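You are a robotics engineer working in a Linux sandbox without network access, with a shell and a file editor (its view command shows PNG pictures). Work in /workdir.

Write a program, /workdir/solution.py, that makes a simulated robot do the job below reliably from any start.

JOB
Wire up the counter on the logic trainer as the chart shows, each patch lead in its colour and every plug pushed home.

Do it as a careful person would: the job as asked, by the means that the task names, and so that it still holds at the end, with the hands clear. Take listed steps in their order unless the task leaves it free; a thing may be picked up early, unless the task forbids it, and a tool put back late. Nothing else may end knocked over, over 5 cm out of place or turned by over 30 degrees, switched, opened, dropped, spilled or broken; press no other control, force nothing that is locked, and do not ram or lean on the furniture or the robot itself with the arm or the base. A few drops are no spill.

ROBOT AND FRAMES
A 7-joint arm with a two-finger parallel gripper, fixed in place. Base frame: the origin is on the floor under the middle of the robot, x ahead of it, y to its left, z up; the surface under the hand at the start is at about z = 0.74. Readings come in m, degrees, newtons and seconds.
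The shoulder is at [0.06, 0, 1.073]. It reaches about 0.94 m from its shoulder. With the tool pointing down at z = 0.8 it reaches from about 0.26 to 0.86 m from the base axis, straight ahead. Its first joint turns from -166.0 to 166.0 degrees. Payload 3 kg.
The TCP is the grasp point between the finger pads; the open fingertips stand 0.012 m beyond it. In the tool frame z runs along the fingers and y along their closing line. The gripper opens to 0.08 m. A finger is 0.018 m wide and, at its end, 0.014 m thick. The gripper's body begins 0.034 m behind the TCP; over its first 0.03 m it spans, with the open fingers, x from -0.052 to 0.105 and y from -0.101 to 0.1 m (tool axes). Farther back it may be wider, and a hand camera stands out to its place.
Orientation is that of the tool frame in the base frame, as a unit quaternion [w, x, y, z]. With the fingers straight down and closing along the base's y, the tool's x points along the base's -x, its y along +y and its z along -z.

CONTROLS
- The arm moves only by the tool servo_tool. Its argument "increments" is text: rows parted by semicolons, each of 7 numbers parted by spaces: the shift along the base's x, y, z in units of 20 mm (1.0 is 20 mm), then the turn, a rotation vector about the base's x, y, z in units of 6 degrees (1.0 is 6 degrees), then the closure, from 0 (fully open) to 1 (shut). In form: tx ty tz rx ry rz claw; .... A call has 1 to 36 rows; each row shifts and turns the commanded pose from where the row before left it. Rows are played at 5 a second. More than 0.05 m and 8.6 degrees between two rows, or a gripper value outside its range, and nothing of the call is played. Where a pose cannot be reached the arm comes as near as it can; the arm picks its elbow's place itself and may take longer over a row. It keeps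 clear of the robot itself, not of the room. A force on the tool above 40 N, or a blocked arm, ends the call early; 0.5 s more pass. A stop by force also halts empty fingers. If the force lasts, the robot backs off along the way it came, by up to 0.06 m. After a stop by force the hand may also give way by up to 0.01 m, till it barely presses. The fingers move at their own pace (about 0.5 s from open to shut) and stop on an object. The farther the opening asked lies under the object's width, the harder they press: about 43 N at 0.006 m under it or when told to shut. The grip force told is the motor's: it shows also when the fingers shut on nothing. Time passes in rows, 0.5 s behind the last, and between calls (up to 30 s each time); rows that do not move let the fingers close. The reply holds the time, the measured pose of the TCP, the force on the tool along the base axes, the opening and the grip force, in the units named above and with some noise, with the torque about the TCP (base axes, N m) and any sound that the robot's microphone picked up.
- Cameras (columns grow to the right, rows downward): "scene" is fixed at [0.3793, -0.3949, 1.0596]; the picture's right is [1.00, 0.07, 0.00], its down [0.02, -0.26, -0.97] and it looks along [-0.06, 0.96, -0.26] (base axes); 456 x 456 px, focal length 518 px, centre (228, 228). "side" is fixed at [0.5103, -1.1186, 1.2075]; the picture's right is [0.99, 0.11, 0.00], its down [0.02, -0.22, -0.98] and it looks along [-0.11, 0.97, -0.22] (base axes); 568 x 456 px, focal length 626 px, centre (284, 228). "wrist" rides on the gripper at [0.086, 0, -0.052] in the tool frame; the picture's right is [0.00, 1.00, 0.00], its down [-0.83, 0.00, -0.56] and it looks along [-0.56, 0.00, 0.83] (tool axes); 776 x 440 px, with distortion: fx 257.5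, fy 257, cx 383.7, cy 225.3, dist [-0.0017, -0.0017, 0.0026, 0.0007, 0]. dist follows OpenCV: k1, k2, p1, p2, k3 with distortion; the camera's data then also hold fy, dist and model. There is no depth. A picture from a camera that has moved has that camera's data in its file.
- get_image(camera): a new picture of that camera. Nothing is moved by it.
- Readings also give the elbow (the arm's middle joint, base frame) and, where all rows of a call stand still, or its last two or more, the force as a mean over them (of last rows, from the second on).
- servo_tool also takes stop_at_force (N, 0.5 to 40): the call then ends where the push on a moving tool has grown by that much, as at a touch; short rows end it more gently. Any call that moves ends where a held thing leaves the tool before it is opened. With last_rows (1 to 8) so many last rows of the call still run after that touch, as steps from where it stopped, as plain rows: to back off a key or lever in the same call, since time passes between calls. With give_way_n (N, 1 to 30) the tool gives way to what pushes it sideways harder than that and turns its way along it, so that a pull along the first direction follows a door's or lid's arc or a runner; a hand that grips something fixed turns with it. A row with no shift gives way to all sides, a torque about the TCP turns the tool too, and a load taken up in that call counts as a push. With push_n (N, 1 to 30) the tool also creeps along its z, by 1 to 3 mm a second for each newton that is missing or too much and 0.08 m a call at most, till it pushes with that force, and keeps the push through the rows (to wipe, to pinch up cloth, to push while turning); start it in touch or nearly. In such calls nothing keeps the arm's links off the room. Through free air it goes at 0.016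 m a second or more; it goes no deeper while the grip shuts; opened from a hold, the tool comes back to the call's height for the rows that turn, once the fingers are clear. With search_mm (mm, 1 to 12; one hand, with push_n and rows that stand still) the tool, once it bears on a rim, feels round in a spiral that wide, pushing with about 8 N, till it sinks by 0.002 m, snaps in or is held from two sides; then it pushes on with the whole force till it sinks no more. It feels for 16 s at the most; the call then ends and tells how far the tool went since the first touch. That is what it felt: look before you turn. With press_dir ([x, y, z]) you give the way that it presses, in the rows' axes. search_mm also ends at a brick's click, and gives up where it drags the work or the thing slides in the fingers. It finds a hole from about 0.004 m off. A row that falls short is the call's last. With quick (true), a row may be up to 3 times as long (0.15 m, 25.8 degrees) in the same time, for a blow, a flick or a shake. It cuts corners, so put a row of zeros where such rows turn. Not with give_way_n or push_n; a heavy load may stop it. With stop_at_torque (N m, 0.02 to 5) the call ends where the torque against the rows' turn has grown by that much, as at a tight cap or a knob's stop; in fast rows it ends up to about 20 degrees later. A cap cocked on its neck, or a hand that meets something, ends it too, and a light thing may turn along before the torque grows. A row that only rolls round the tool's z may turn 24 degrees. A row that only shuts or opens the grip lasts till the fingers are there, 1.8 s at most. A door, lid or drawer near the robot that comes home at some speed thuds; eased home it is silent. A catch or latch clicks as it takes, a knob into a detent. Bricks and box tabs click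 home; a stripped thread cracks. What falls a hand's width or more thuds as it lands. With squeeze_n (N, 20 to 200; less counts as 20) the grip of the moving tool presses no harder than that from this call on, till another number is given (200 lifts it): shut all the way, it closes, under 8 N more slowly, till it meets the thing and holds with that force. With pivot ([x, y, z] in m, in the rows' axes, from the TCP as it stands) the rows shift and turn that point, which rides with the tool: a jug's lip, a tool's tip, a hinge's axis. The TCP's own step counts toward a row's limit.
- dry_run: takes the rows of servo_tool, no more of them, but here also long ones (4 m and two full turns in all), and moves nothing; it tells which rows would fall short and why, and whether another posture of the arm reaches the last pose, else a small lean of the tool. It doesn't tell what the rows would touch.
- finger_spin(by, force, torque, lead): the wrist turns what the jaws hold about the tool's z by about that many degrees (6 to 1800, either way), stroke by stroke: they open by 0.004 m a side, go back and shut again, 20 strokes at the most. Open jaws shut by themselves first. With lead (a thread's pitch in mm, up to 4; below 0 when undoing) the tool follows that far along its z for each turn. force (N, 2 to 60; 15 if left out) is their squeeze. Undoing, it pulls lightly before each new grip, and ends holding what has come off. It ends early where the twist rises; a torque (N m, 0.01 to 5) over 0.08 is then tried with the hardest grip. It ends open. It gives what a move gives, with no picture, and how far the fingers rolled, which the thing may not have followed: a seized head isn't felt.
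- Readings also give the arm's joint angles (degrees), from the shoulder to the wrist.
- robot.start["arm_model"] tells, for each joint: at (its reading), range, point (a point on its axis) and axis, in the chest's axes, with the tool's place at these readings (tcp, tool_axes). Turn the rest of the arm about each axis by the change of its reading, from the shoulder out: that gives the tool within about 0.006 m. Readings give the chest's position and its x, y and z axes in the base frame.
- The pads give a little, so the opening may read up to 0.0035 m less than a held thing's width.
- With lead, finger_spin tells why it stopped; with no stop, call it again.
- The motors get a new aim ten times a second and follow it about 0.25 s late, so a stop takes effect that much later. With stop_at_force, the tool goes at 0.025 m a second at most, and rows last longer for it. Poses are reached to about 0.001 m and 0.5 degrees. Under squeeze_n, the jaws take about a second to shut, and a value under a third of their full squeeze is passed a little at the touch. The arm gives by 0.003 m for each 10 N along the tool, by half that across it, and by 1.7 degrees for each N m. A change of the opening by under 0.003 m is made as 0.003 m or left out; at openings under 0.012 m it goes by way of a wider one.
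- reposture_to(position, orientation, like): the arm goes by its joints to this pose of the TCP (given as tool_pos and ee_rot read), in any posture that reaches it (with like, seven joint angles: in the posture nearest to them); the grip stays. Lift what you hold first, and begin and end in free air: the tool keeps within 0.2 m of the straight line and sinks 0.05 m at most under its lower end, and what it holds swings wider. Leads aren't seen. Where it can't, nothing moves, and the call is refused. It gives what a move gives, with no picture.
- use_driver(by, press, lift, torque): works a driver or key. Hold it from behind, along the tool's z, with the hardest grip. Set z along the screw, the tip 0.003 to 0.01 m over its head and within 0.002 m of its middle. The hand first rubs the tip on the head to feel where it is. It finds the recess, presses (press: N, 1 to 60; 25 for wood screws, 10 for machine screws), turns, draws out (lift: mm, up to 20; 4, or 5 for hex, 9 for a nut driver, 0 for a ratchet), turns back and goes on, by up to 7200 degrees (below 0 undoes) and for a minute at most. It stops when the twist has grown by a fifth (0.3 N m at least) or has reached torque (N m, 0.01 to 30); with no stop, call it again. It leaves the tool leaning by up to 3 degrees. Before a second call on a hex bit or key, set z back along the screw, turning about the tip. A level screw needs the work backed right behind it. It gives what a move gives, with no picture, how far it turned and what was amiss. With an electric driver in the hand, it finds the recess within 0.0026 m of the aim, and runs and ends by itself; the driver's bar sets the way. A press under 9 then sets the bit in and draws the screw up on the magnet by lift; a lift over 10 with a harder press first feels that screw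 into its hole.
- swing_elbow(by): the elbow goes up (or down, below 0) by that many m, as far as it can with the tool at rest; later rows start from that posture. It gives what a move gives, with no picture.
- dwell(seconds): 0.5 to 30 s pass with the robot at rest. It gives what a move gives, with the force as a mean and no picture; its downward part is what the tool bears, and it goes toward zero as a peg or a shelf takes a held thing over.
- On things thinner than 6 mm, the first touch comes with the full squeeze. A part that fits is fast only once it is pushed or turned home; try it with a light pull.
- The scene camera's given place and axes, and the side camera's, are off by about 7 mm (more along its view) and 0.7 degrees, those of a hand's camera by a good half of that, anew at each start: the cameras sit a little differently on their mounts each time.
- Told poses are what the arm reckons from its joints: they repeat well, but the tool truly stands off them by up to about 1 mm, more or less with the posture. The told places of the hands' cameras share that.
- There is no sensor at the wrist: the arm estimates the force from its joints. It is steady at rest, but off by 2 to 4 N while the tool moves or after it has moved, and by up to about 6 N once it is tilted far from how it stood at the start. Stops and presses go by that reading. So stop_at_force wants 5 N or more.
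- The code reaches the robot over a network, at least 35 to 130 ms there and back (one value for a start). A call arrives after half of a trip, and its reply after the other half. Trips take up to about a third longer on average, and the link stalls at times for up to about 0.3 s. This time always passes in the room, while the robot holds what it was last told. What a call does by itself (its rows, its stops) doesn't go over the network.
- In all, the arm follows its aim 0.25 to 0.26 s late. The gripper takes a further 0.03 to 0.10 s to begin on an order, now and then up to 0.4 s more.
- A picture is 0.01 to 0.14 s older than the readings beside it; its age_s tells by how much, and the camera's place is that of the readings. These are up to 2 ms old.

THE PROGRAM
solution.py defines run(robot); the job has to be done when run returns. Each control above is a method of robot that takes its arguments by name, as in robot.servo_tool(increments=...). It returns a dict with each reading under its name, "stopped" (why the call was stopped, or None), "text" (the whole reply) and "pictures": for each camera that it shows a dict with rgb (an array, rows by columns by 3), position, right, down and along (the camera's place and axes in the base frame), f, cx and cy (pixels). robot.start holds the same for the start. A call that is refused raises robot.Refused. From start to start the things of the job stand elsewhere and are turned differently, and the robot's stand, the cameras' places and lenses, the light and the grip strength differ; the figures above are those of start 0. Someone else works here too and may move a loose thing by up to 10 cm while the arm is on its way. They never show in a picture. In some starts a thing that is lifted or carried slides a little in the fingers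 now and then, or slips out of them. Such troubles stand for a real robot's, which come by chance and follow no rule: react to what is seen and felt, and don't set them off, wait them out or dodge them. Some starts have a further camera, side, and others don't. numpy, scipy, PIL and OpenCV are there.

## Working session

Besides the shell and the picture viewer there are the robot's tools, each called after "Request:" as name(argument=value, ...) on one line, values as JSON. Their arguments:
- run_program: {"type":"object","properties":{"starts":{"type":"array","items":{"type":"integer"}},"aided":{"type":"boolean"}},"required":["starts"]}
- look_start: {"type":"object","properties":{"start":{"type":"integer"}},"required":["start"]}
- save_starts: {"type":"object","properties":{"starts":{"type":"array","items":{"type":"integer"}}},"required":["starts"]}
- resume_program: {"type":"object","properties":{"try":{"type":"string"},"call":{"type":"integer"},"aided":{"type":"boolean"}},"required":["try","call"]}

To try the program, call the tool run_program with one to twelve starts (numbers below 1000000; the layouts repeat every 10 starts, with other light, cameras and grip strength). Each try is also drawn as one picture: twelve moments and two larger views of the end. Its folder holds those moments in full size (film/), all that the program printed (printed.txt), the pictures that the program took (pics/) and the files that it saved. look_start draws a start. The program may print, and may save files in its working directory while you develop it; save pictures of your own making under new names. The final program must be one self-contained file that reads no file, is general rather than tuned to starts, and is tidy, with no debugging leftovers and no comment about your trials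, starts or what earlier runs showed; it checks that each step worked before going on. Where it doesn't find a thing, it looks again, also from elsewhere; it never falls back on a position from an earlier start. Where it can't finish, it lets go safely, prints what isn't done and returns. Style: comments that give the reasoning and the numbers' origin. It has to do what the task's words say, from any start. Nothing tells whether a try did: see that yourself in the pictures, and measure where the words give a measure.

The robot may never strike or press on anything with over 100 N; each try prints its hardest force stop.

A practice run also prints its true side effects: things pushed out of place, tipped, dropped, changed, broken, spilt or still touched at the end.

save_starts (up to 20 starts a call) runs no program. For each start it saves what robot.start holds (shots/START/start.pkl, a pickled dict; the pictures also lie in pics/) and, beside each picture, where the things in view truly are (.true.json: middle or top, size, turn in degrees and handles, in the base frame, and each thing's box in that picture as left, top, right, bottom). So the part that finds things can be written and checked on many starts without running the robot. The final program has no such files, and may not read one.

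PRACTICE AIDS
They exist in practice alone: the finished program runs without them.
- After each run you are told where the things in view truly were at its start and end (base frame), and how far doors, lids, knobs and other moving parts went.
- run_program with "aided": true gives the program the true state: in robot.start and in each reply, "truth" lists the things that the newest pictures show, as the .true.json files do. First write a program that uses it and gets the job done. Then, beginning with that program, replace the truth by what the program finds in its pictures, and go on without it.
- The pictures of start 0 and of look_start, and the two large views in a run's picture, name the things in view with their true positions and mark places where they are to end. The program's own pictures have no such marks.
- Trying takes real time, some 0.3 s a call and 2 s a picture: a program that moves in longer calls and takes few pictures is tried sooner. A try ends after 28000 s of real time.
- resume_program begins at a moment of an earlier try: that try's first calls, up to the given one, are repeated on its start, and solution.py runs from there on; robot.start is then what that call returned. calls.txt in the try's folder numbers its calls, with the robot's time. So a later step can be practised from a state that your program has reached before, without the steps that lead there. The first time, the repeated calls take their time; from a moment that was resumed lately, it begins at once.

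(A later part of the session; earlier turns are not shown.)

View /workdir/view/a.png

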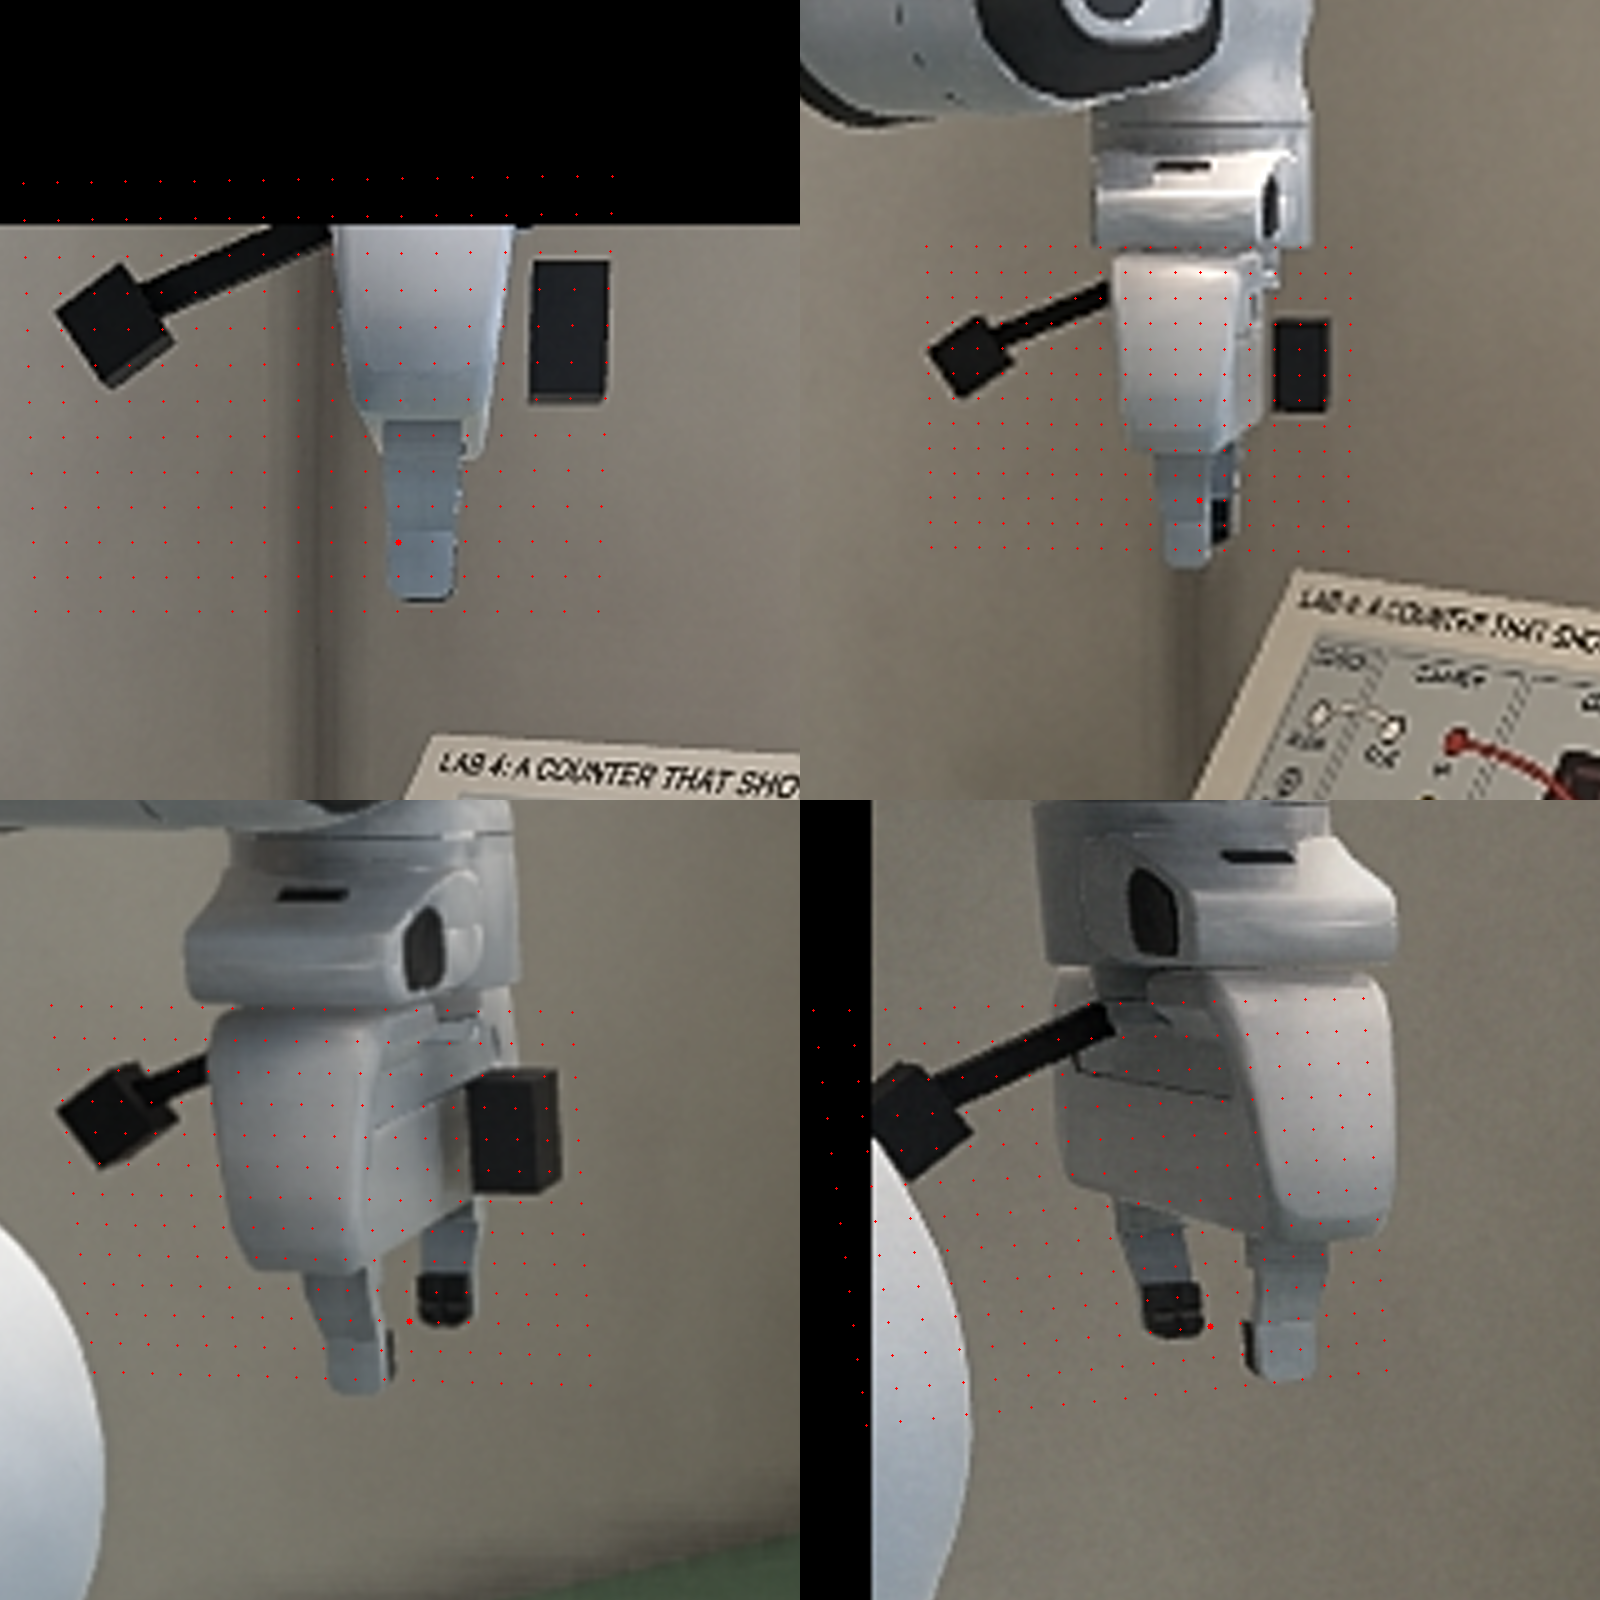

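```bash
mkdir -p /workdir/dev; cd /workdir/dev; cat > base.py <<'EOF'
import numpy as np, cv2, pickle, time
from scipy.spatial.transform import Rotation as Rot
def quat_R(q): return Rot.from_quat([q[1],q[2],q[3],q[0]]).as_matrix()
def R_quat(R):
    x,y,z,w=Rot.from_matrix(R).as_quat(); return [float(w),float(x),float(y),float(z)]
def tool_R(head,lean=0.0):
    """head: azimuth (deg) of the tool's -x; lean>0: fingers point towards head"""
    h=np.radians(head); a=np.radians(lean)
    f=np.array([np.cos(h),np.sin(h),0]); d=np.array([0,0,-1.0])
    z=np.cos(a)*d+np.sin(a)*f; x=-(np.cos(a)*f-np.sin(a)*d)
    return np.column_stack([x,np.cross(z,x),z])
class Arm:
    def __init__(s,robot):
        s.r=robot; s.take(robot.start); s.claw=1-robot.start['width']/0.08; s.n=0
    def take(s,o):
        s.o=o; s.p=np.array(o['tool_pos']); s.R=quat_R(o['ee_rot'])
    def rows(s,p,R,claw,step=0.03,turn=7):
        d=np.array(p)-s.p; rv=Rot.from_matrix(R@s.R.T).as_rotvec(degrees=True)
        n=max(1,int(np.ceil(max(np.linalg.norm(d)/step,np.linalg.norm(rv)/turn))))
        return [[*(d/n/0.02),*(rv/n/6),claw]]*n
    def play(s,rows,**kw):
        for i in range(0,len(rows),36):
            t=time.time()
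            o=s.r.servo_tool(increments=';'.join(' '.join(f'{v:.4f}' for v in r) for r in rows[i:i+36]),**kw)
            s.take(o)
            print('t',o['time_s'],'p',o['tool_pos'],'F',o['ft_force'],'T',o['torque'],'w',o['width'],o['grasp_force'],'q',o['joint angles'],'stop',o['stopped'],'pics',list(o.get('pictures') or []),f'{time.time()-t:.1f}s')
            if o['stopped']: print(o['text']); break
        return o
    def move(s,p=None,R=None,w=None,step=0.03,turn=7,**kw):
        if w is not None: s.claw=1-w/0.08
        p=s.p if p is None else p; R=s.R if R is None else R
        o=s.play(s.rows(p,R,s.claw,step,turn),**kw)
        print('   err',np.round((s.p-p)*1000,1),np.round(Rot.from_matrix(R@s.R.T).as_rotvec(degrees=True),2))
        return o
    def pic(s,cam='wrist',name=None):
        o=s.r.get_image(camera=cam); s.n+=1
        pickle.dump(o,open(f'{name or s.n}_{cam}.pkl','wb'))
        return o
EOF
cat > e1.py <<'EOF'
def run(robot):
    a=Arm(robot)
    print(a.r.start.keys())
    o=a.move([0.33,0.42,0.98],tool_R(45,-30)); print(o['text']); print(o.keys())
    print(a.pic()['text'])
    a.move([0.31,0.40,0.88],tool_R(45,-30)); a.pic()
    a.move([0.31,0.40,0.82],tool_R(45,-20)); a.pic()
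    a.move([0.36,0.37,0.82],tool_R(45,-20)); a.pic()
    a.move([0.28,0.46,0.82],tool_R(45,-20)); a.pic()
    a.move([0.28,0.40,0.82],tool_R(45,0)); a.pic()
    a.move([0.28,0.40,0.90],tool_R(45,0)); a.pic()
    a.move([0.395,0.18,0.90],tool_R(-32,0)); a.pic()
    a.move([0.395,0.18,0.77],tool_R(-32,0)); a.pic(); a.pic('scene')
    a.move([0.395,0.18,0.90],tool_R(-32,0),w=0.012); a.pic()
    a.move([0.38,-0.05,1.0],tool_R(0,0),w=0.0); a.pic(); a.pic('scene')
    a.move([0.38,-0.05,1.0],tool_R(90,0),w=0.012); a.pic(); a.pic('scene')
    print(robot.dry_run(increments='5 0 0 0 0 0 0; 30 0 0 0 0 0 0'))
EOF
cat base.py e1.py > ../solution.py
```

```text
(no output)
```

Request:
run_program(starts=[0], aided=true)

```text
start 0: the program ran to its end; ended at 23 s after 28 calls; force stops 0; side effects: none; picture: runs/002_start0/film.png
truly, at the start (base frame, m): white patch lead middle [0.444, 0.257, 0.742]; white patch plug middle [0.381, 0.189, 0.746], turned -32.0 degrees; white patch plug middle [0.411, 0.17, 0.746], turned -32.0 degrees; black patch lead middle [0.271, 0.685, 0.742]; black patch plug middle [0.204, 0.625, 0.746], turned -28.0 degrees; black patch plug middle [0.236, 0.608, 0.746], turned -28.0 degrees; red patch lead middle [0.179, 0.688, 0.742]; red patch plug middle [0.089, 0.666, 0.746], turned -65.0 degrees; red patch plug middle [0.104, 0.633, 0.746], turned -65.0 degrees; yellow patch lead middle [0.562, 0.406, 0.742]; yellow patch plug middle [0.486, 0.353, 0.746], turned -45.0 degrees; yellow patch plug middle [0.512, 0.328, 0.746], turned -45.0 degrees; green patch lead middle [0.083, 0.481, 0.742]; green patch plug middle [0.16, 0.429, 0.746], turned 67.0 degrees; green patch plug middle [0.174, 0.462, 0.746], turned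 67.0 degrees; blue patch lead middle [0.331, 0.258, 0.742]
truly, at the end (base frame, m): white patch lead middle [0.444, 0.257, 0.742]; white patch plug middle [0.381, 0.189, 0.746], turned -32.0 degrees; white patch plug middle [0.411, 0.17, 0.746], turned -32.0 degrees; black patch lead middle [0.271, 0.685, 0.742]; black patch plug middle [0.204, 0.625, 0.746], turned -28.0 degrees; red patch lead middle [0.179, 0.688, 0.742]; red patch plug middle [0.089, 0.666, 0.746], turned -65.0 degrees; red patch plug middle [0.104, 0.633, 0.746], turned -65.0 degrees; yellow patch lead middle [0.562, 0.406, 0.742]; yellow patch plug middle [0.486, 0.353, 0.746], turned -45.0 degrees; yellow patch plug middle [0.512, 0.328, 0.746], turned -45.0 degrees; green patch lead middle [0.083, 0.481, 0.742]; green patch plug middle [0.16, 0.429, 0.746], turned 67.0 degrees; green patch plug middle [0.174, 0.462, 0.746], turned 67.0 degrees; blue patch lead middle [0.331, 0.258, 0.742]; blue patch plug middle [0.299, 0.345, 0.746], turned -149.0 degrees
.746], [0.423, 0.189, 0.746], [0.484, 0.296, 0.742], [0.462, 0.31, 0.742]], 'top_z': 0.746}, {'name': 'white patch plug', 'centre': [0.381, 0.189, 0.746], 'size': [0.012, 0.012, 0.05], 'yaw': -32.0, 'tilt': 90, 'foot_top_z': [0.74, 0.752]}, {'name': 'white patch plug', 'centre': [0.411, 0.17, 0.746], 'size': [0.012, 0.012, 0.05], 'yaw': -32.0, 'tilt': 90, 'foot_top_z': [0.74, 0.752]}, {'name': 'black patch lead', 'centre': [0.271, 0.685, 0.742], 'corners': [[0.215, 0.646, 0.746], [0.247, 0.629, 0.746], [0.311, 0.709, 0.742], [0.277, 0.734, 0.742]], 'top_z': 0.746}, {'name': 'black patch plug', 'centre': [0.204, 0.625, 0.746], 'size': [0.012, 0.012, 0.05], 'yaw': -28.0, 'tilt': 90, 'foot_top_z': [0.74, 0.752]}, {'name': 'red patch lead',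 'centre': [0.179, 0.688, 0.742], 'corners': [[0.125, 0.643, 0.746], [0.236, 0.699, 0.742], [0.228, 0.724, 0.742], [0.109, 0.676, 0.746]], 'top_z': 0.746}, {'name': 'red patch plug', 'centre': [0.089, 0.666, 0.746], 'size': [0.012, 0.012, 0.05], 'yaw': -65.0, 'tilt': 90, 'foot_top_z': [0.74, 0.752]}, {'name': 'red patch plug', 'centre': [0.104, 0.633, 0.746], 'size': [0.012, 0.012, 0.05], 'yaw': -65.0, 'tilt': 90, 'foot_top_z': [0.74, 0.752]}, {'name': 'yellow patch lead', 'centre': [0.562, 0.406, 0.742], 'corners': [[0.502, 0.369, 0.746], [0.528, 0.344, 0.746], [0.609, 0.435, 0.742], [0.592, 0.455, 0.742]], 'top_z': 0.746}, {'name': 'yellow patch plug', 'centre': [0.486, 0.353, 0.746], 'size': [0.012, 0.012, 0.05], 'yaw': -45.0, 'tilt': 90, 'foot_top_z': [0.74, 0.752]}, {'name': 'yellow patch plug', 'centre': [0.512, 0.328, 0.746], 'size': [0.012, 0.012, 0.05], 'yaw': -45.0, 'tilt': 90, 'foot_top_z': [0.74, 0.752]}, {'name': 'green patch lead', 'centre': [0.083, 0.481, 0.742], 'corners': [[0.027, 0.49, 0.742], [0.139, 0.438, 0.746], [0.153, 0.471, 0.746], [0.038, 0.514, 0.742]], 'top_z': 0.746}, {'name': 'green patch plug', 'centre': [0.16, 0.429, 0.746], 'size': [0.012, 0.012, 0.05], 'yaw': 67.0, 'tilt': 90, 'foot_top_z': [0.74, 0.752]}, {'name': 'green patch plug', 'centre': [0.174, 0.462, 0.746], 'size': [0.012, 0.012, 0.05], 'yaw': 67.0, 'tilt': 90, 'foot_top_z': [0.74, 0.752]}, {'name': 'blue patch lead', 'centre': [0.331, 0.258, 0.742], 'corners': [[0.347, 0.201, 0.742], [0.371, 0.213, 0.742], [0.311, 0.326, 0.746], [0.28, 0.307, 0.746]], 'top_z': 0.746}, {'name': 'blue patch plug', 'centre': [0.299, 0.345, 0.746], 'size': [0.012, 0.012, 0.05], 'yaw': -149.0, 'tilt': 90, 'foot_top_z': [0.74, 0.752]}], 'pictures': {}}
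```

```bash
cd /workdir/runs/002_start0; ls . pics film; cut -c1-420 printed.txt; cat calls.txt | cut -c1-150 | head -8
```

```text
.:
10_scene.pkl
11_wrist.pkl
12_wrist.pkl
13_scene.pkl
14_wrist.pkl
15_scene.pkl
1_wrist.pkl
2_wrist.pkl
3_wrist.pkl
4_wrist.pkl
5_wrist.pkl
6_wrist.pkl
7_wrist.pkl
8_wrist.pkl
9_wrist.pkl
calls.txt
film
film.png
pics
printed.txt
solution.py

film:
00_0s.png
01_6s.png
02_6s.png
03_13s.png
04_13s.png
05_15s.png
06_15s.png
07_19s.png
08_19s.png
09_22s.png
10_22s.png
11_23s.png

pics:
000_scene.json
000_scene.png
000_side.json
000_side.png
000_wrist.json
000_wrist.png
002_wrist.json
002_wrist.png
004_wrist.json
004_wrist.png
006_wrist.json
006_wrist.png
009_wrist.json
009_wrist.png
011_wrist.json
011_wrist.png
013_wrist.json
013_wrist.png
015_wrist.json
015_wrist.png
018_wrist.json
018_wrist.png
020_wrist.json
020_wrist.png
021_scene.json
021_scene.png
023_wrist.json
023_wrist.png
025_wrist.json
025_wrist.png
026_scene.json
026_scene.png
028_wrist.json
028_wrist.png
029_scene.json
029_scene.png
dict_keys(['stopped', 'text', 'time_s', 'tool_pos', 'ee_rot', 'ft_force', 'torque', 'width', 'grasp_force', 'joint angles', 'elbow', 'chest position', 'chest axes', 'truth', 'pictures', 'arm_model'])
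t 2.2 p [0.3299, 0.4204, 0.9802] F [0.4, 0.1, -0.1] T [-0.33, 0.19, 0.16] w 0.08 0.1 q [52.2, 15.1, 3.2, 110.0, 4.6, 84.2, 8.9] stop None pics [] 1.9s
   err [-0.1  0.4  0.2] [-0.27  0.04  0.03]
time_s: 2.2
tool_pos: [0.3299, 0.4204, 0.9802]
ee_rot: [-0.238, -0.37, 0.893, -0.097]
ft_force: [0.4, 0.1, -0.1]
torque: [-0.33, 0.19, 0.16]
width: 0.08
grasp_force: 0.1
joint angles: [52.2, 15.1, 3.2, 110.0, 4.6, 84.2, 8.9]
elbow: [0.1559, 0.1311, 1.356]
joints allow a turn about the tool's z of: [110.0, -220.0]
chest position: [0.0, -0.0001, 1.073]
chest axes: [[1.0, 0.0, 0.0], [0.0, 1.0, 0.0001], [0.0, -0.0001, 1.0]]
dict_keys(['stopped', 'text', 'time_s', 'tool_pos', 'ee_rot', 'ft_force', 'torque', 'width', 'grasp_force', 'joint angles', 'elbow', "joints allow a turn about the tool's z of", 'chest position', 'chest axes', 'truth', 'pictures'])
taken
t 3.6 p [0.31, 0.399, 0.88] F [-0.1, 1.2, 1.5] T [-0.25, 0.12, 0.39] w 0.08 0.0 q [51.9, 19.9, 4.0, 119.8, 4.6, 70.0, 8.5] stop None pics [] 1.1s
   err [ 0. -1.  0.] [-0.06 -0.11  0.13]
t 4.9 p [0.3105, 0.4007, 0.8197] F [-0.3, 0.6, 1.0] T [-0.13, -0.04, 0.0] w 0.08 0.0 q [52.8, 22.2, 4.1, 127.6, 2.8, 50.2, 9.8] stop None pics [] 1.0s
   err [ 0.5  0.7 -0.3] [0.51 0.15 0.02]
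t 6.0 p [0.3598, 0.3696, 0.82] F [-0.4, 0.1, 0.0] T [-0.05, -0.02, -0.11] w 0.08 0.0 q [50.3, 22.5, 0.1, 127.0, 2.5, 50.4, 3.3] stop None pics [] 0.9s
   err [-0.2 -0.4  0. ] [-0.18 -0.04 -0.13]
t 7.7 p [0.2794, 0.4601, 0.8203] F [0.0, 0.0, 0.2] T [-0.01, 0.11, -0.02] w 0.08 0.3 q [57.5, 26.5, 5.4, 120.3, 4.4, 52.4, 14.4] stop None pics [] 1.4s
   err [-0.6  0.1  0.3] [-0.03  0.17 -0.13]
t 8.9 p [0.2803, 0.4004, 0.8206] F [0.0, 1.7, 0.2] T [-0.31, 0.25, 0.04] w 0.08 0.1 q [58.2, 14.3, 2.7, 145.3, -0.7, 20.4, 16.7] stop None pics [] 1.0s
   err [0.3 0.4 0.6] [-0.23 -0.34  0.23]
t 10.2 p [0.2793, 0.3998, 0.8996] F [-0.5, 0.9, -1.9] T [-0.24, -0.11, -0.1] w 0.08 0.2 q [57.8, 1.9, 3.5, 145.6, -0.9, 32.7, 17.1] stop None pics [] 1.0s
   err [-0.7 -0.2 -0.4] [0.27 0.24 0.08]
t 13.1 p [0.3956, 0.1795, 0.8999] F [-0.4, 1.5, 1.4] T [-0.33, 0.12, -0.05] w 0.08 0.0 q [35.6, -9.6, -8.0, 159.5, -2.4, 30.1, 61.6] stop None pics [] 2.1s
   err [ 0.6 -0.5 -0.1] [-0.06 -0.22 -0.2 ]
t 14.8 p [0.3945, 0.1811, 0.7692] F [0.3, 0.4, 0.3] T [-0.24, 0.12, 0.12] w 0.08 0.3 q [35.4, 17.5, -4.0, 156.9, 12.2, 5.5, 51.2] stop None pics [] 1.2s
   err [-0.5  1.1 -0.8] [-0.19  0.17 -0.2 ]
t 16.5 p [0.3948, 0.1792, 0.9008] F [0.2, 0.5, 0.2] T [-0.35, 0.1, 0.12] w 0.0116 0.1 q [40.3, -10.0, -13.0, 159.7, -4.7, 29.9, 63.7] stop None pics [] 1.2s
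   err [-0.2 -0.8  0.8] [-0.05  0.25  0.05]
t 19.0 p [0.3804, -0.0505, 0.9998] F [-0.3, 0.3, 0.5] T [-0.21, 0.25, 0.05] w 0.0 33.0 q [22.9, -41.5, -33.7, 162.5, -26.3, 56.7, 11.6] stop None pics [] 1.9s
   err [ 0.4 -0.5 -0.2] [0.11 0.11 0.11]
t 22.3 p [0.3809, -0.05, 0.9995] F [-0.5, 0.5, 1.0] T [-0.24, 0.07, -0.05] w 0.012 0.0 q [39.6, -51.7, -49.7, 160.8, -41.3, 65.1, -66.6] stop None pics [] 2.4s
   err [ 0.9  0.  -0.5] [ 0.    0.16 -0.16]
{'stopped': None, 'text': 'would fall short: row 2 (row 2: joint 1 at its end (1 is at the shoulder); short by 0.227 m and 0.0 degrees; no clear posture reaches the last pose from here)', 'would fall short': 'row 2 (row 2: joint 1 at its end (1 is at the shoulder); short by 0.227 m and 0.0 degrees; no clear posture reaches the last pose from here)', 'truth': [{'name': 'white patch lead', 'centre': [0.444, 0.257, 0.74
1 2.2 s servo_tool
2 2.2 s get_image
3 3.6 s servo_tool
4 3.7 s get_image
5 4.9 s servo_tool
6 5.0 s get_image
7 6.0 s servo_tool
8 6.1 s get_image
```

```bash
cd /workdir/dev; cat > mont.py <<'EOF'
import sys,cv2,numpy as np
# mont.py out cols scale files...
out,cols,sc=sys.argv[1],int(sys.argv[2]),float(sys.argv[3])
ims=[]
for f in sys.argv[4:]:
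    im=cv2.imread(f); im=cv2.resize(im,None,fx=sc,fy=sc,interpolation=cv2.INTER_CUBIC if sc>1 else cv2.INTER_AREA)
    cv2.putText(im,f.split('/')[-1][:-4],(3,14),0,0.45,(0,255,255),1); ims.append(im)
h=max(i.shape[0] for i in ims); w=max(i.shape[1] for i in ims)
ims=[cv2.copyMakeBorder(i,0,h-i.shape[0],0,w-i.shape[1],0) for i in ims]
while len(ims)%cols: ims.append(np.zeros((h,w,3),np.uint8))
cv2.imwrite('/workdir/view/'+out+'.png',np.vstack([np.hstack(ims[i:i+cols]) for i in range(0,len(ims),cols)]))
EOF
cd ../runs/002_start0/pics; python3 /workdir/dev/mont.py a 2 1 002_wrist.png 004_wrist.png 006_wrist.png 013_wrist.png 015_wrist.png 018_wrist.png 020_wrist.png 023_wrist.png;  python3 /workdir/dev/mont.py b 3 1.4 021_scene.png 026_scene.png 029_scene.png
```

```text
(no output)
```

View /workdir/view/a.png

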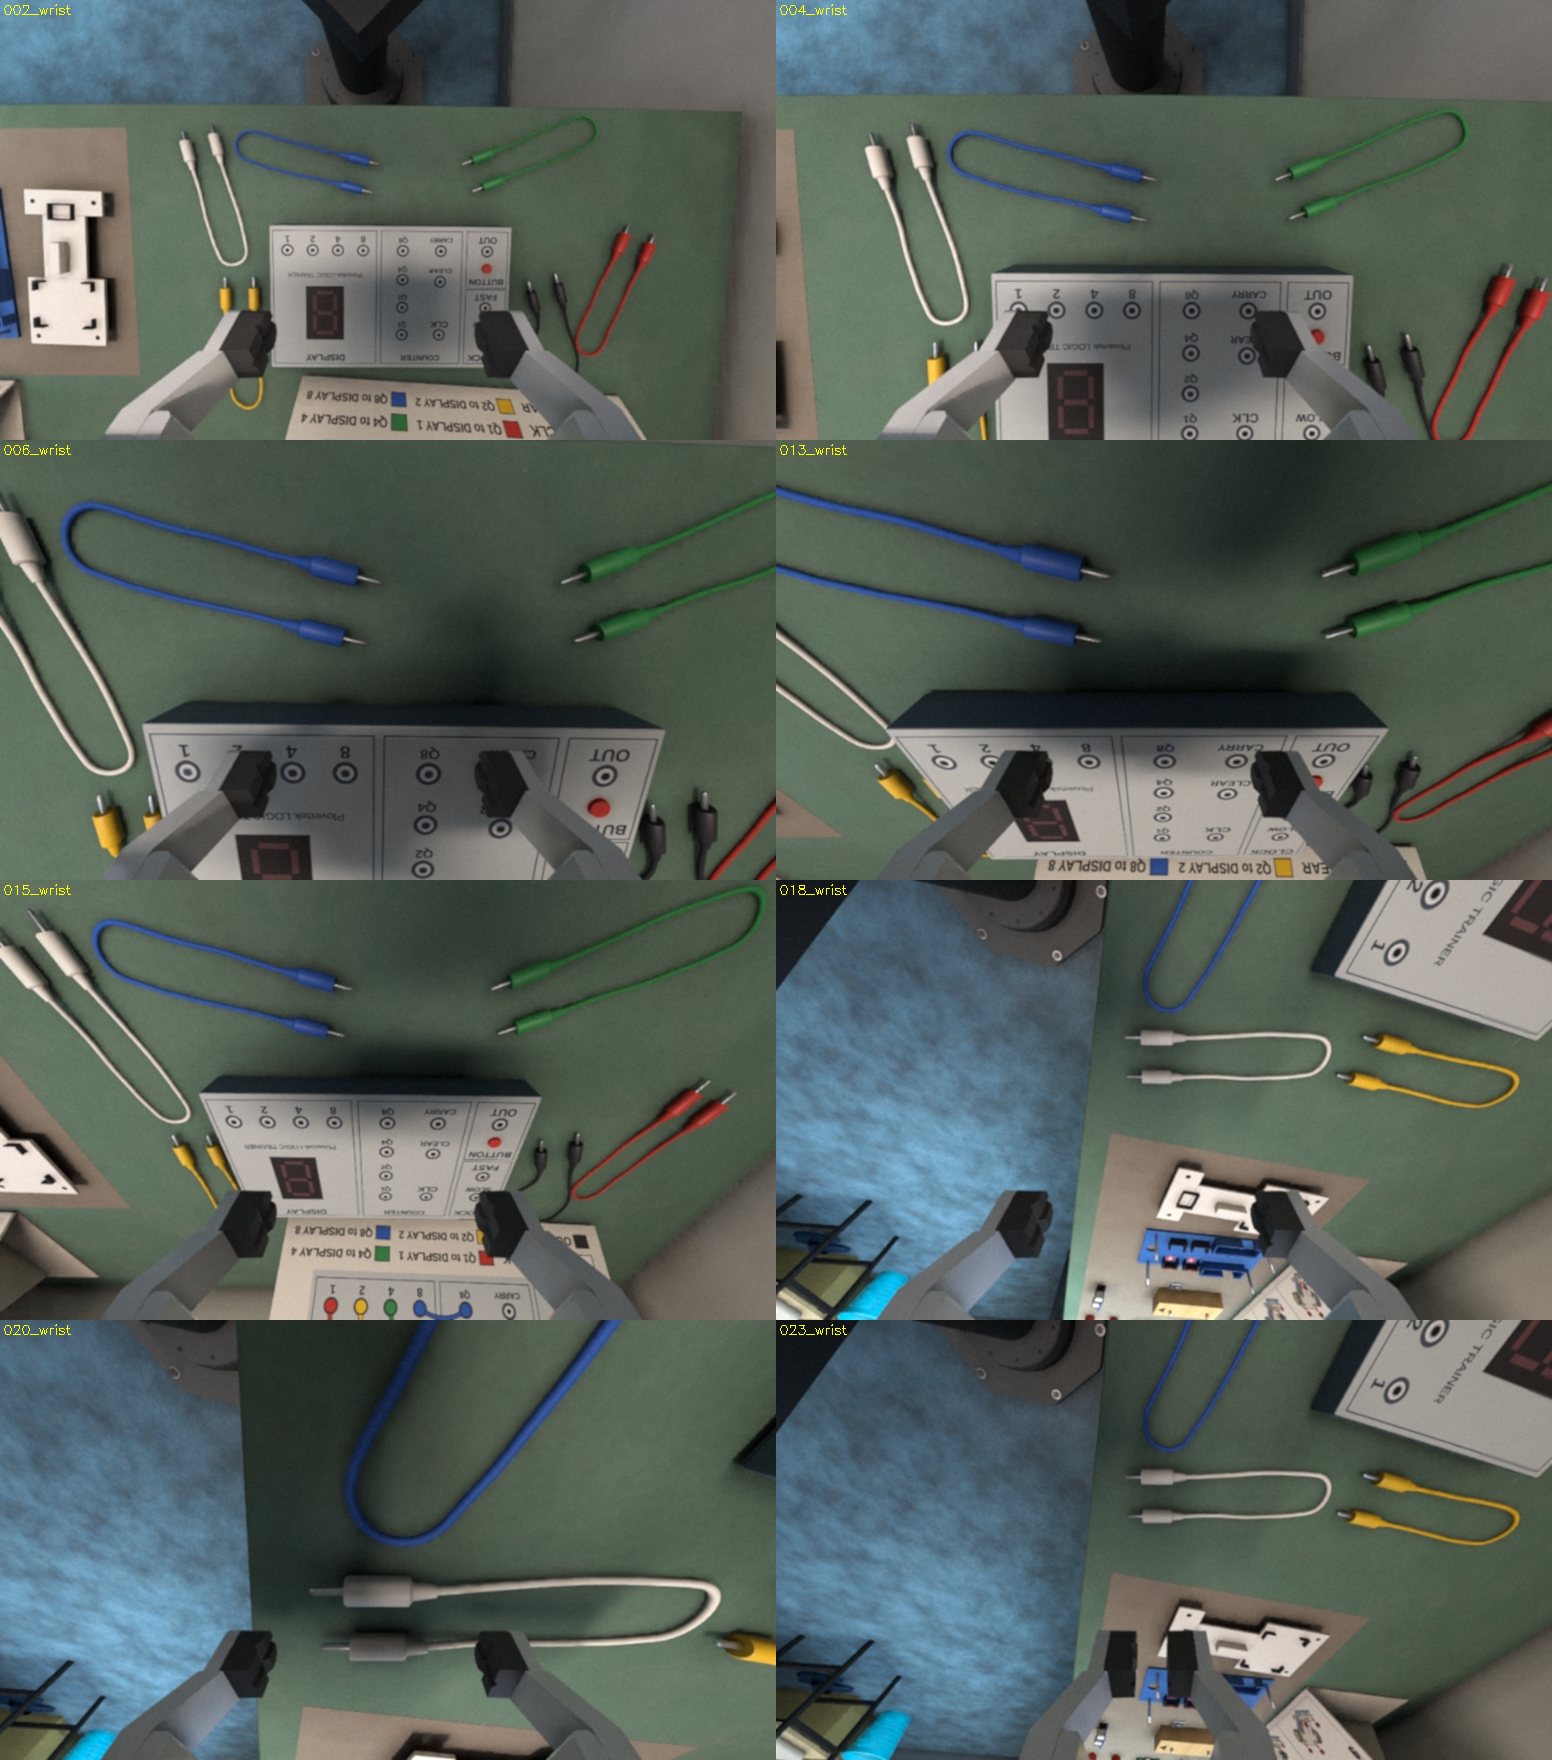

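View /workdir/view/b.png

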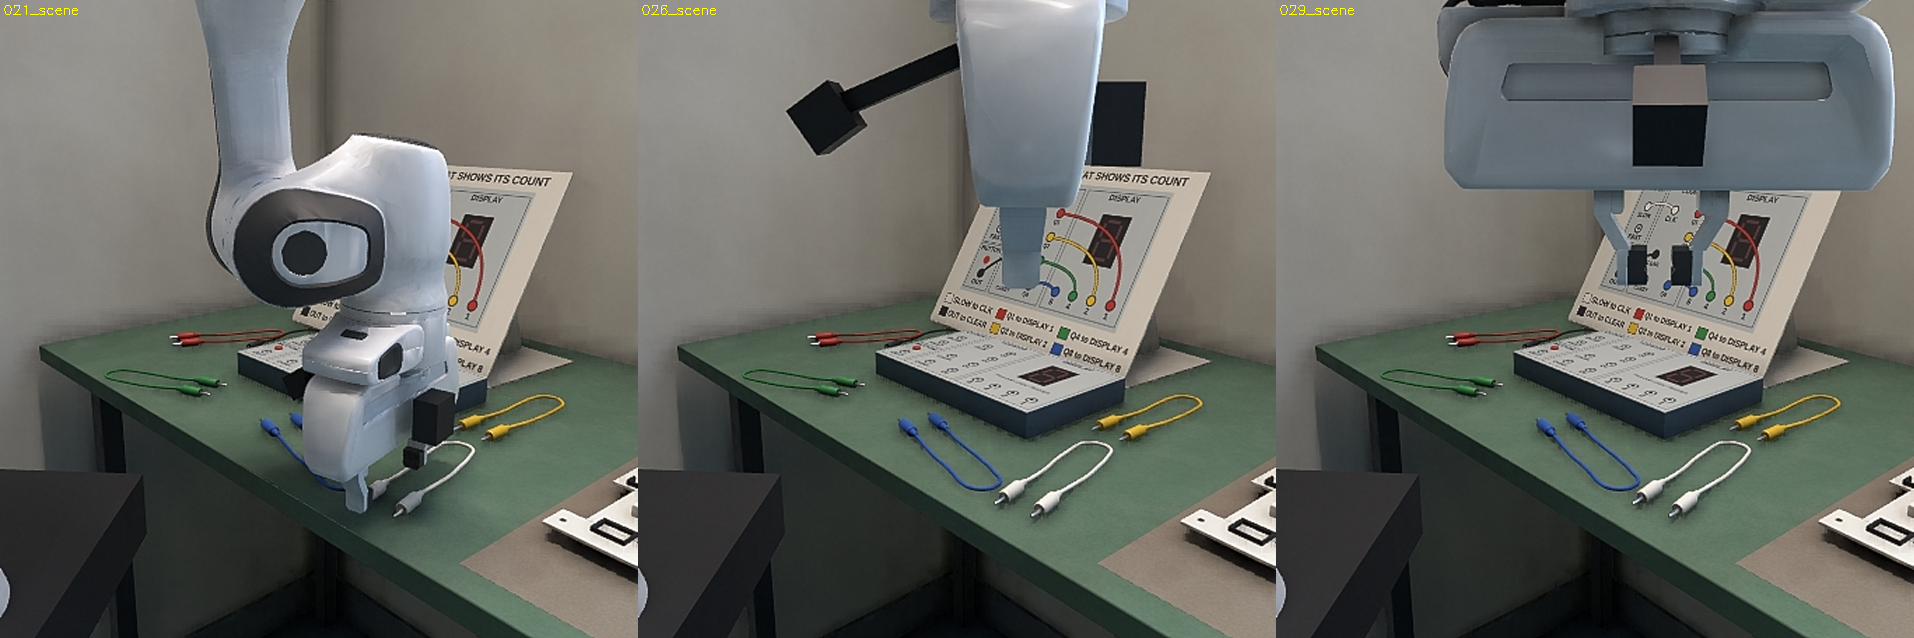

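```bash
cd /workdir/dev; cat > cam.py <<'EOF'
import numpy as np, cv2, json, pickle
def load(png):
    c=json.load(open(png[:-4]+'.json')); c['rgb']=cv2.imread(png)[:,:,::-1].copy(); return c
def KR(c):
    K=np.array([[c['f'],0,c['cx']],[0,c.get('fy',c['f']),c['cy']],[0,0,1.]])
    R=np.array([c['right'],c['down'],c['along']],float); u,_,v=np.linalg.svd(R)
    return K,u@v,np.array(c['position'],float),np.array(c.get('dist',[0]*5),float)
def proj(c,P):
    K,R,t,D=KR(c); q=(np.asarray(P,float)-t)@R.T
    z=np.maximum(q[...,2],1e-4); x=q[...,0]/z; y=q[...,1]/z; r2=x*x+y*y
    g=1+D[0]*r2+D[1]*r2*r2
    xd=x*g+2*D[2]*x*y+D[3]*(r2+2*x*x); yd=y*g+D[2]*(r2+2*y*y)+2*D[3]*x*y
    return np.stack([K[0,0]*xd+K[0,2],K[1,1]*yd+K[1,2]],-1)
def ray(c,uv):
    K,R,t,D=KR(c); n=cv2.undistortPoints(np.array(uv,float).reshape(-1,1,2),K,D).reshape(-1,2)
    d=np.c_[n,np.ones(len(n))]@R; return d/np.linalg.norm(d,axis=1)[:,None]
def hit(c,uv,z):
    d=ray(c,uv); t=np.array(c['position']); return t+d*((z-t[2])/d[:,2])[:,None]
def ortho(c,o,ex,ey,w,h,res):
    u=(np.arange(int(w/res))-int(w/res)/2)*res; v=(np.arange(int(h/res))-int(h/res)/2)*res
    P=np.array(o)+u[None,:,None]*np.array(ex)+v[:,None,None]*np.array(ey)
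    m=proj(c,P).astype(np.float32)
    return cv2.remap(c['rgb'],m[...,0],m[...,1],cv2.INTER_CUBIC)
EOF
python3 -c "
from cam import *
d='../runs/002_start0/pics/'
A=load(d+'002_wrist.png');B=load(d+'015_wrist.png');C=load(d+'013_wrist.png')
def tri(cs,uvs):
    M=np.zeros((3,3));b=np.zeros(3)
    for c,uv in zip(cs,uvs):
        r=ray(c,[uv])[0];N=np.eye(3)-np.outer(r,r);M+=N;b+=N@c['position']
    return np.linalg.solve(M,b)
print(tri([A,B,C],[(402,251),(387,1123-880),(1164-776,761-440)]))
print(tri([A,B,C],[(287,250),(233,1122-880),(943-776,762-440)]))
print(tri([A,B,C],[(401,335),(385,1196-880),(1162-776,838-440)]))
print(tri([A,B,C],[(487,252),(499,1124-880),(1324-776,762-440)]))
s=np.sqrt(.5)
ims=[ortho(c,[0.362,0.46,0.772],[s,-s,0],[-s,-s,0],0.3,0.2,0.00035) for c in (A,B,load(d+'004_wrist.png'),C)]
cv2.imwrite('../view/a.png',np.vstack([np.hstack(ims[:2]),np.hstack(ims[2:])])[:,:,::-1])
c=load(d+'020_wrist.png'); h=np.radians(58)
im=ortho(c,[0.381,0.189,0.746],[np.cos(h),np.sin(h),0],[np.sin(h),-np.cos(h),0],0.08,0.03,0.00005)
for i in range(0,1600,100): cv2.line(im,(i,0),(i,30),(255,0,0),1)
for i in range(0,600,100): cv2.line(im,(0,i),(30,i),(255,0,0),1)
cv2.imwrite('../view/b.png',im[:,:,::-1])
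"
```

```text
[0.3167822  0.43895254 0.7728821 ]
[0.41031075 0.3422705  0.7741023 ]
[0.38809911 0.50831834 0.77519352]
[0.24747048 0.50870988 0.77409418]
```

View /workdir/view/a.png

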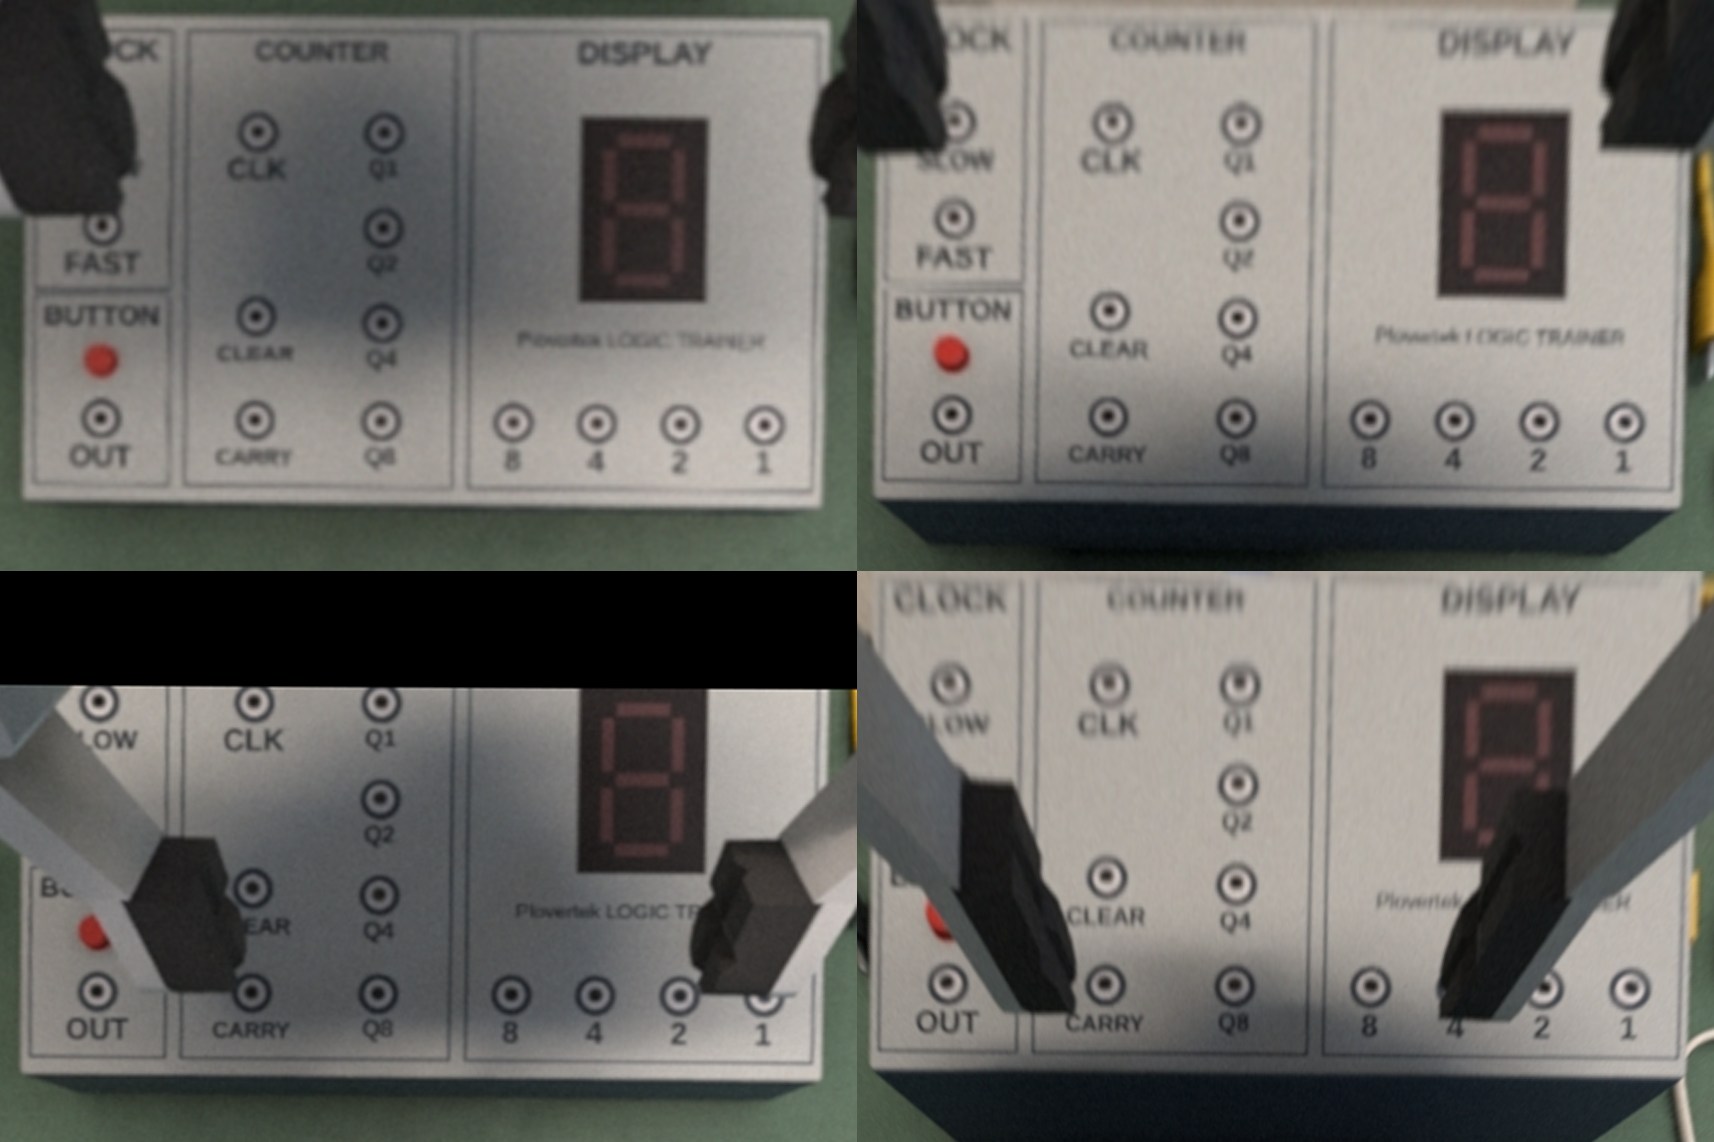

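View /workdir/view/b.png

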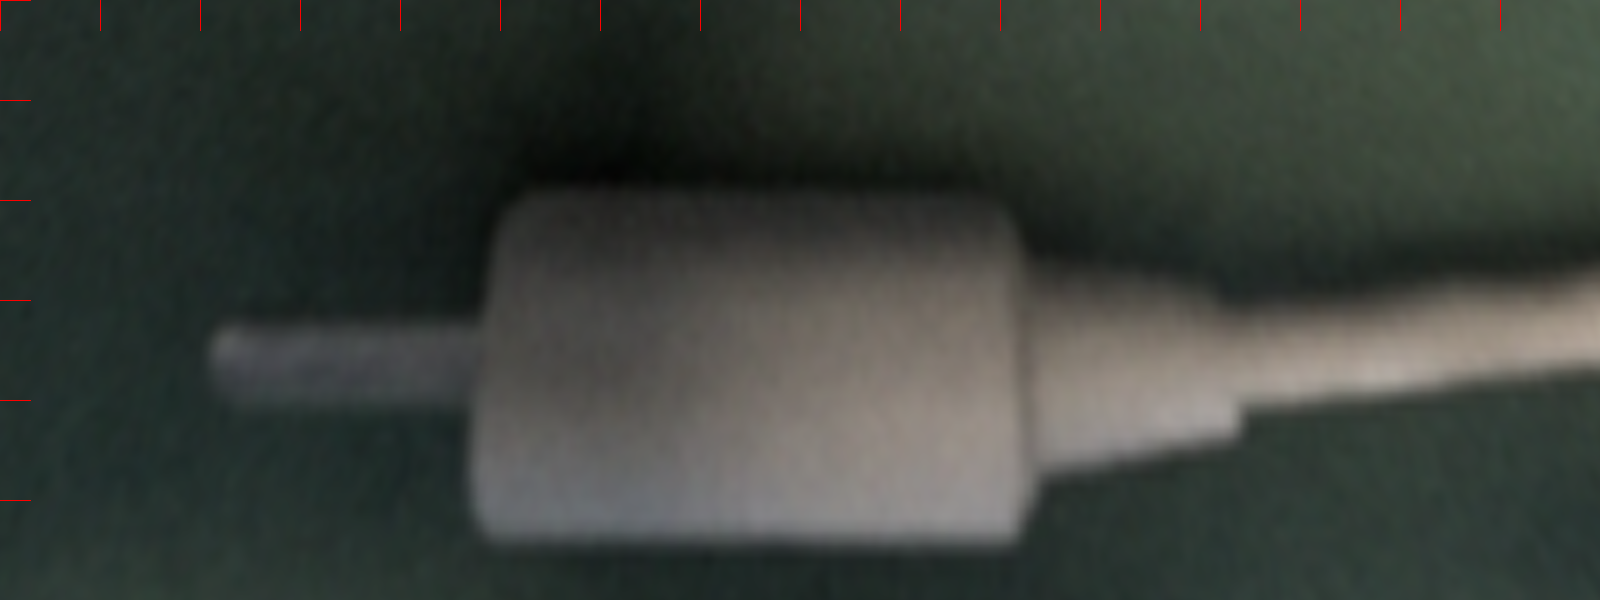

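```bash
cd /workdir/dev; sed -i "s/        pickle.dump(o,open(f'{name or s.n}_{cam}.pkl','wb'))/        if name: pickle.dump(o,open(f'{name}_{cam}.pkl','wb'))/" base.py; cat > e2.py <<'EOF'
def run(robot):
    a=Arm(robot)
    # white plug: centre (0.411,0.170), pin towards azimuth -122
    c=np.array([0.411,0.170,0.746]); az=-122; pd=np.array([np.cos(np.radians(az)),np.sin(np.radians(az)),0])
    g=c-pd*0.002
    R=tool_R(58,0)
    a.move(g+[0,0,0.1],R,w=0.03); a.pic()
    a.move(g+[0,0,0.02],R); a.pic()
    a.move(g+[0,0,0.0],R,stop_at_force=5,step=0.005)
    print(robot.dwell(seconds=0.5)['ft_force'])
    a.move(a.p+[0,0,0.001],R); a.pic()
    a.move(w=0.0,squeeze_n=20); a.pic()
    a.move(a.p+[0,0,0.08],R); a.pic(); a.pic('scene')
    a.move(a.p+[0,0,0.08],R); a.pic(); a.pic('scene')
    a.move(a.p+[0,0,0.18],R); a.pic(); a.pic('scene')
    a.move([0.42,0.0,1.1],tool_R(0,0)); a.pic(); a.pic('scene')
    a.move([0.42,0.0,1.1],tool_R(0,-45)); a.pic(); a.pic('scene')
    a.move([0.42,-0.15,1.03],tool_R(0,0)); a.pic(); a.pic('scene')
EOF
cat base.py e2.py > ../solution.py
```

```text
(no output)
```

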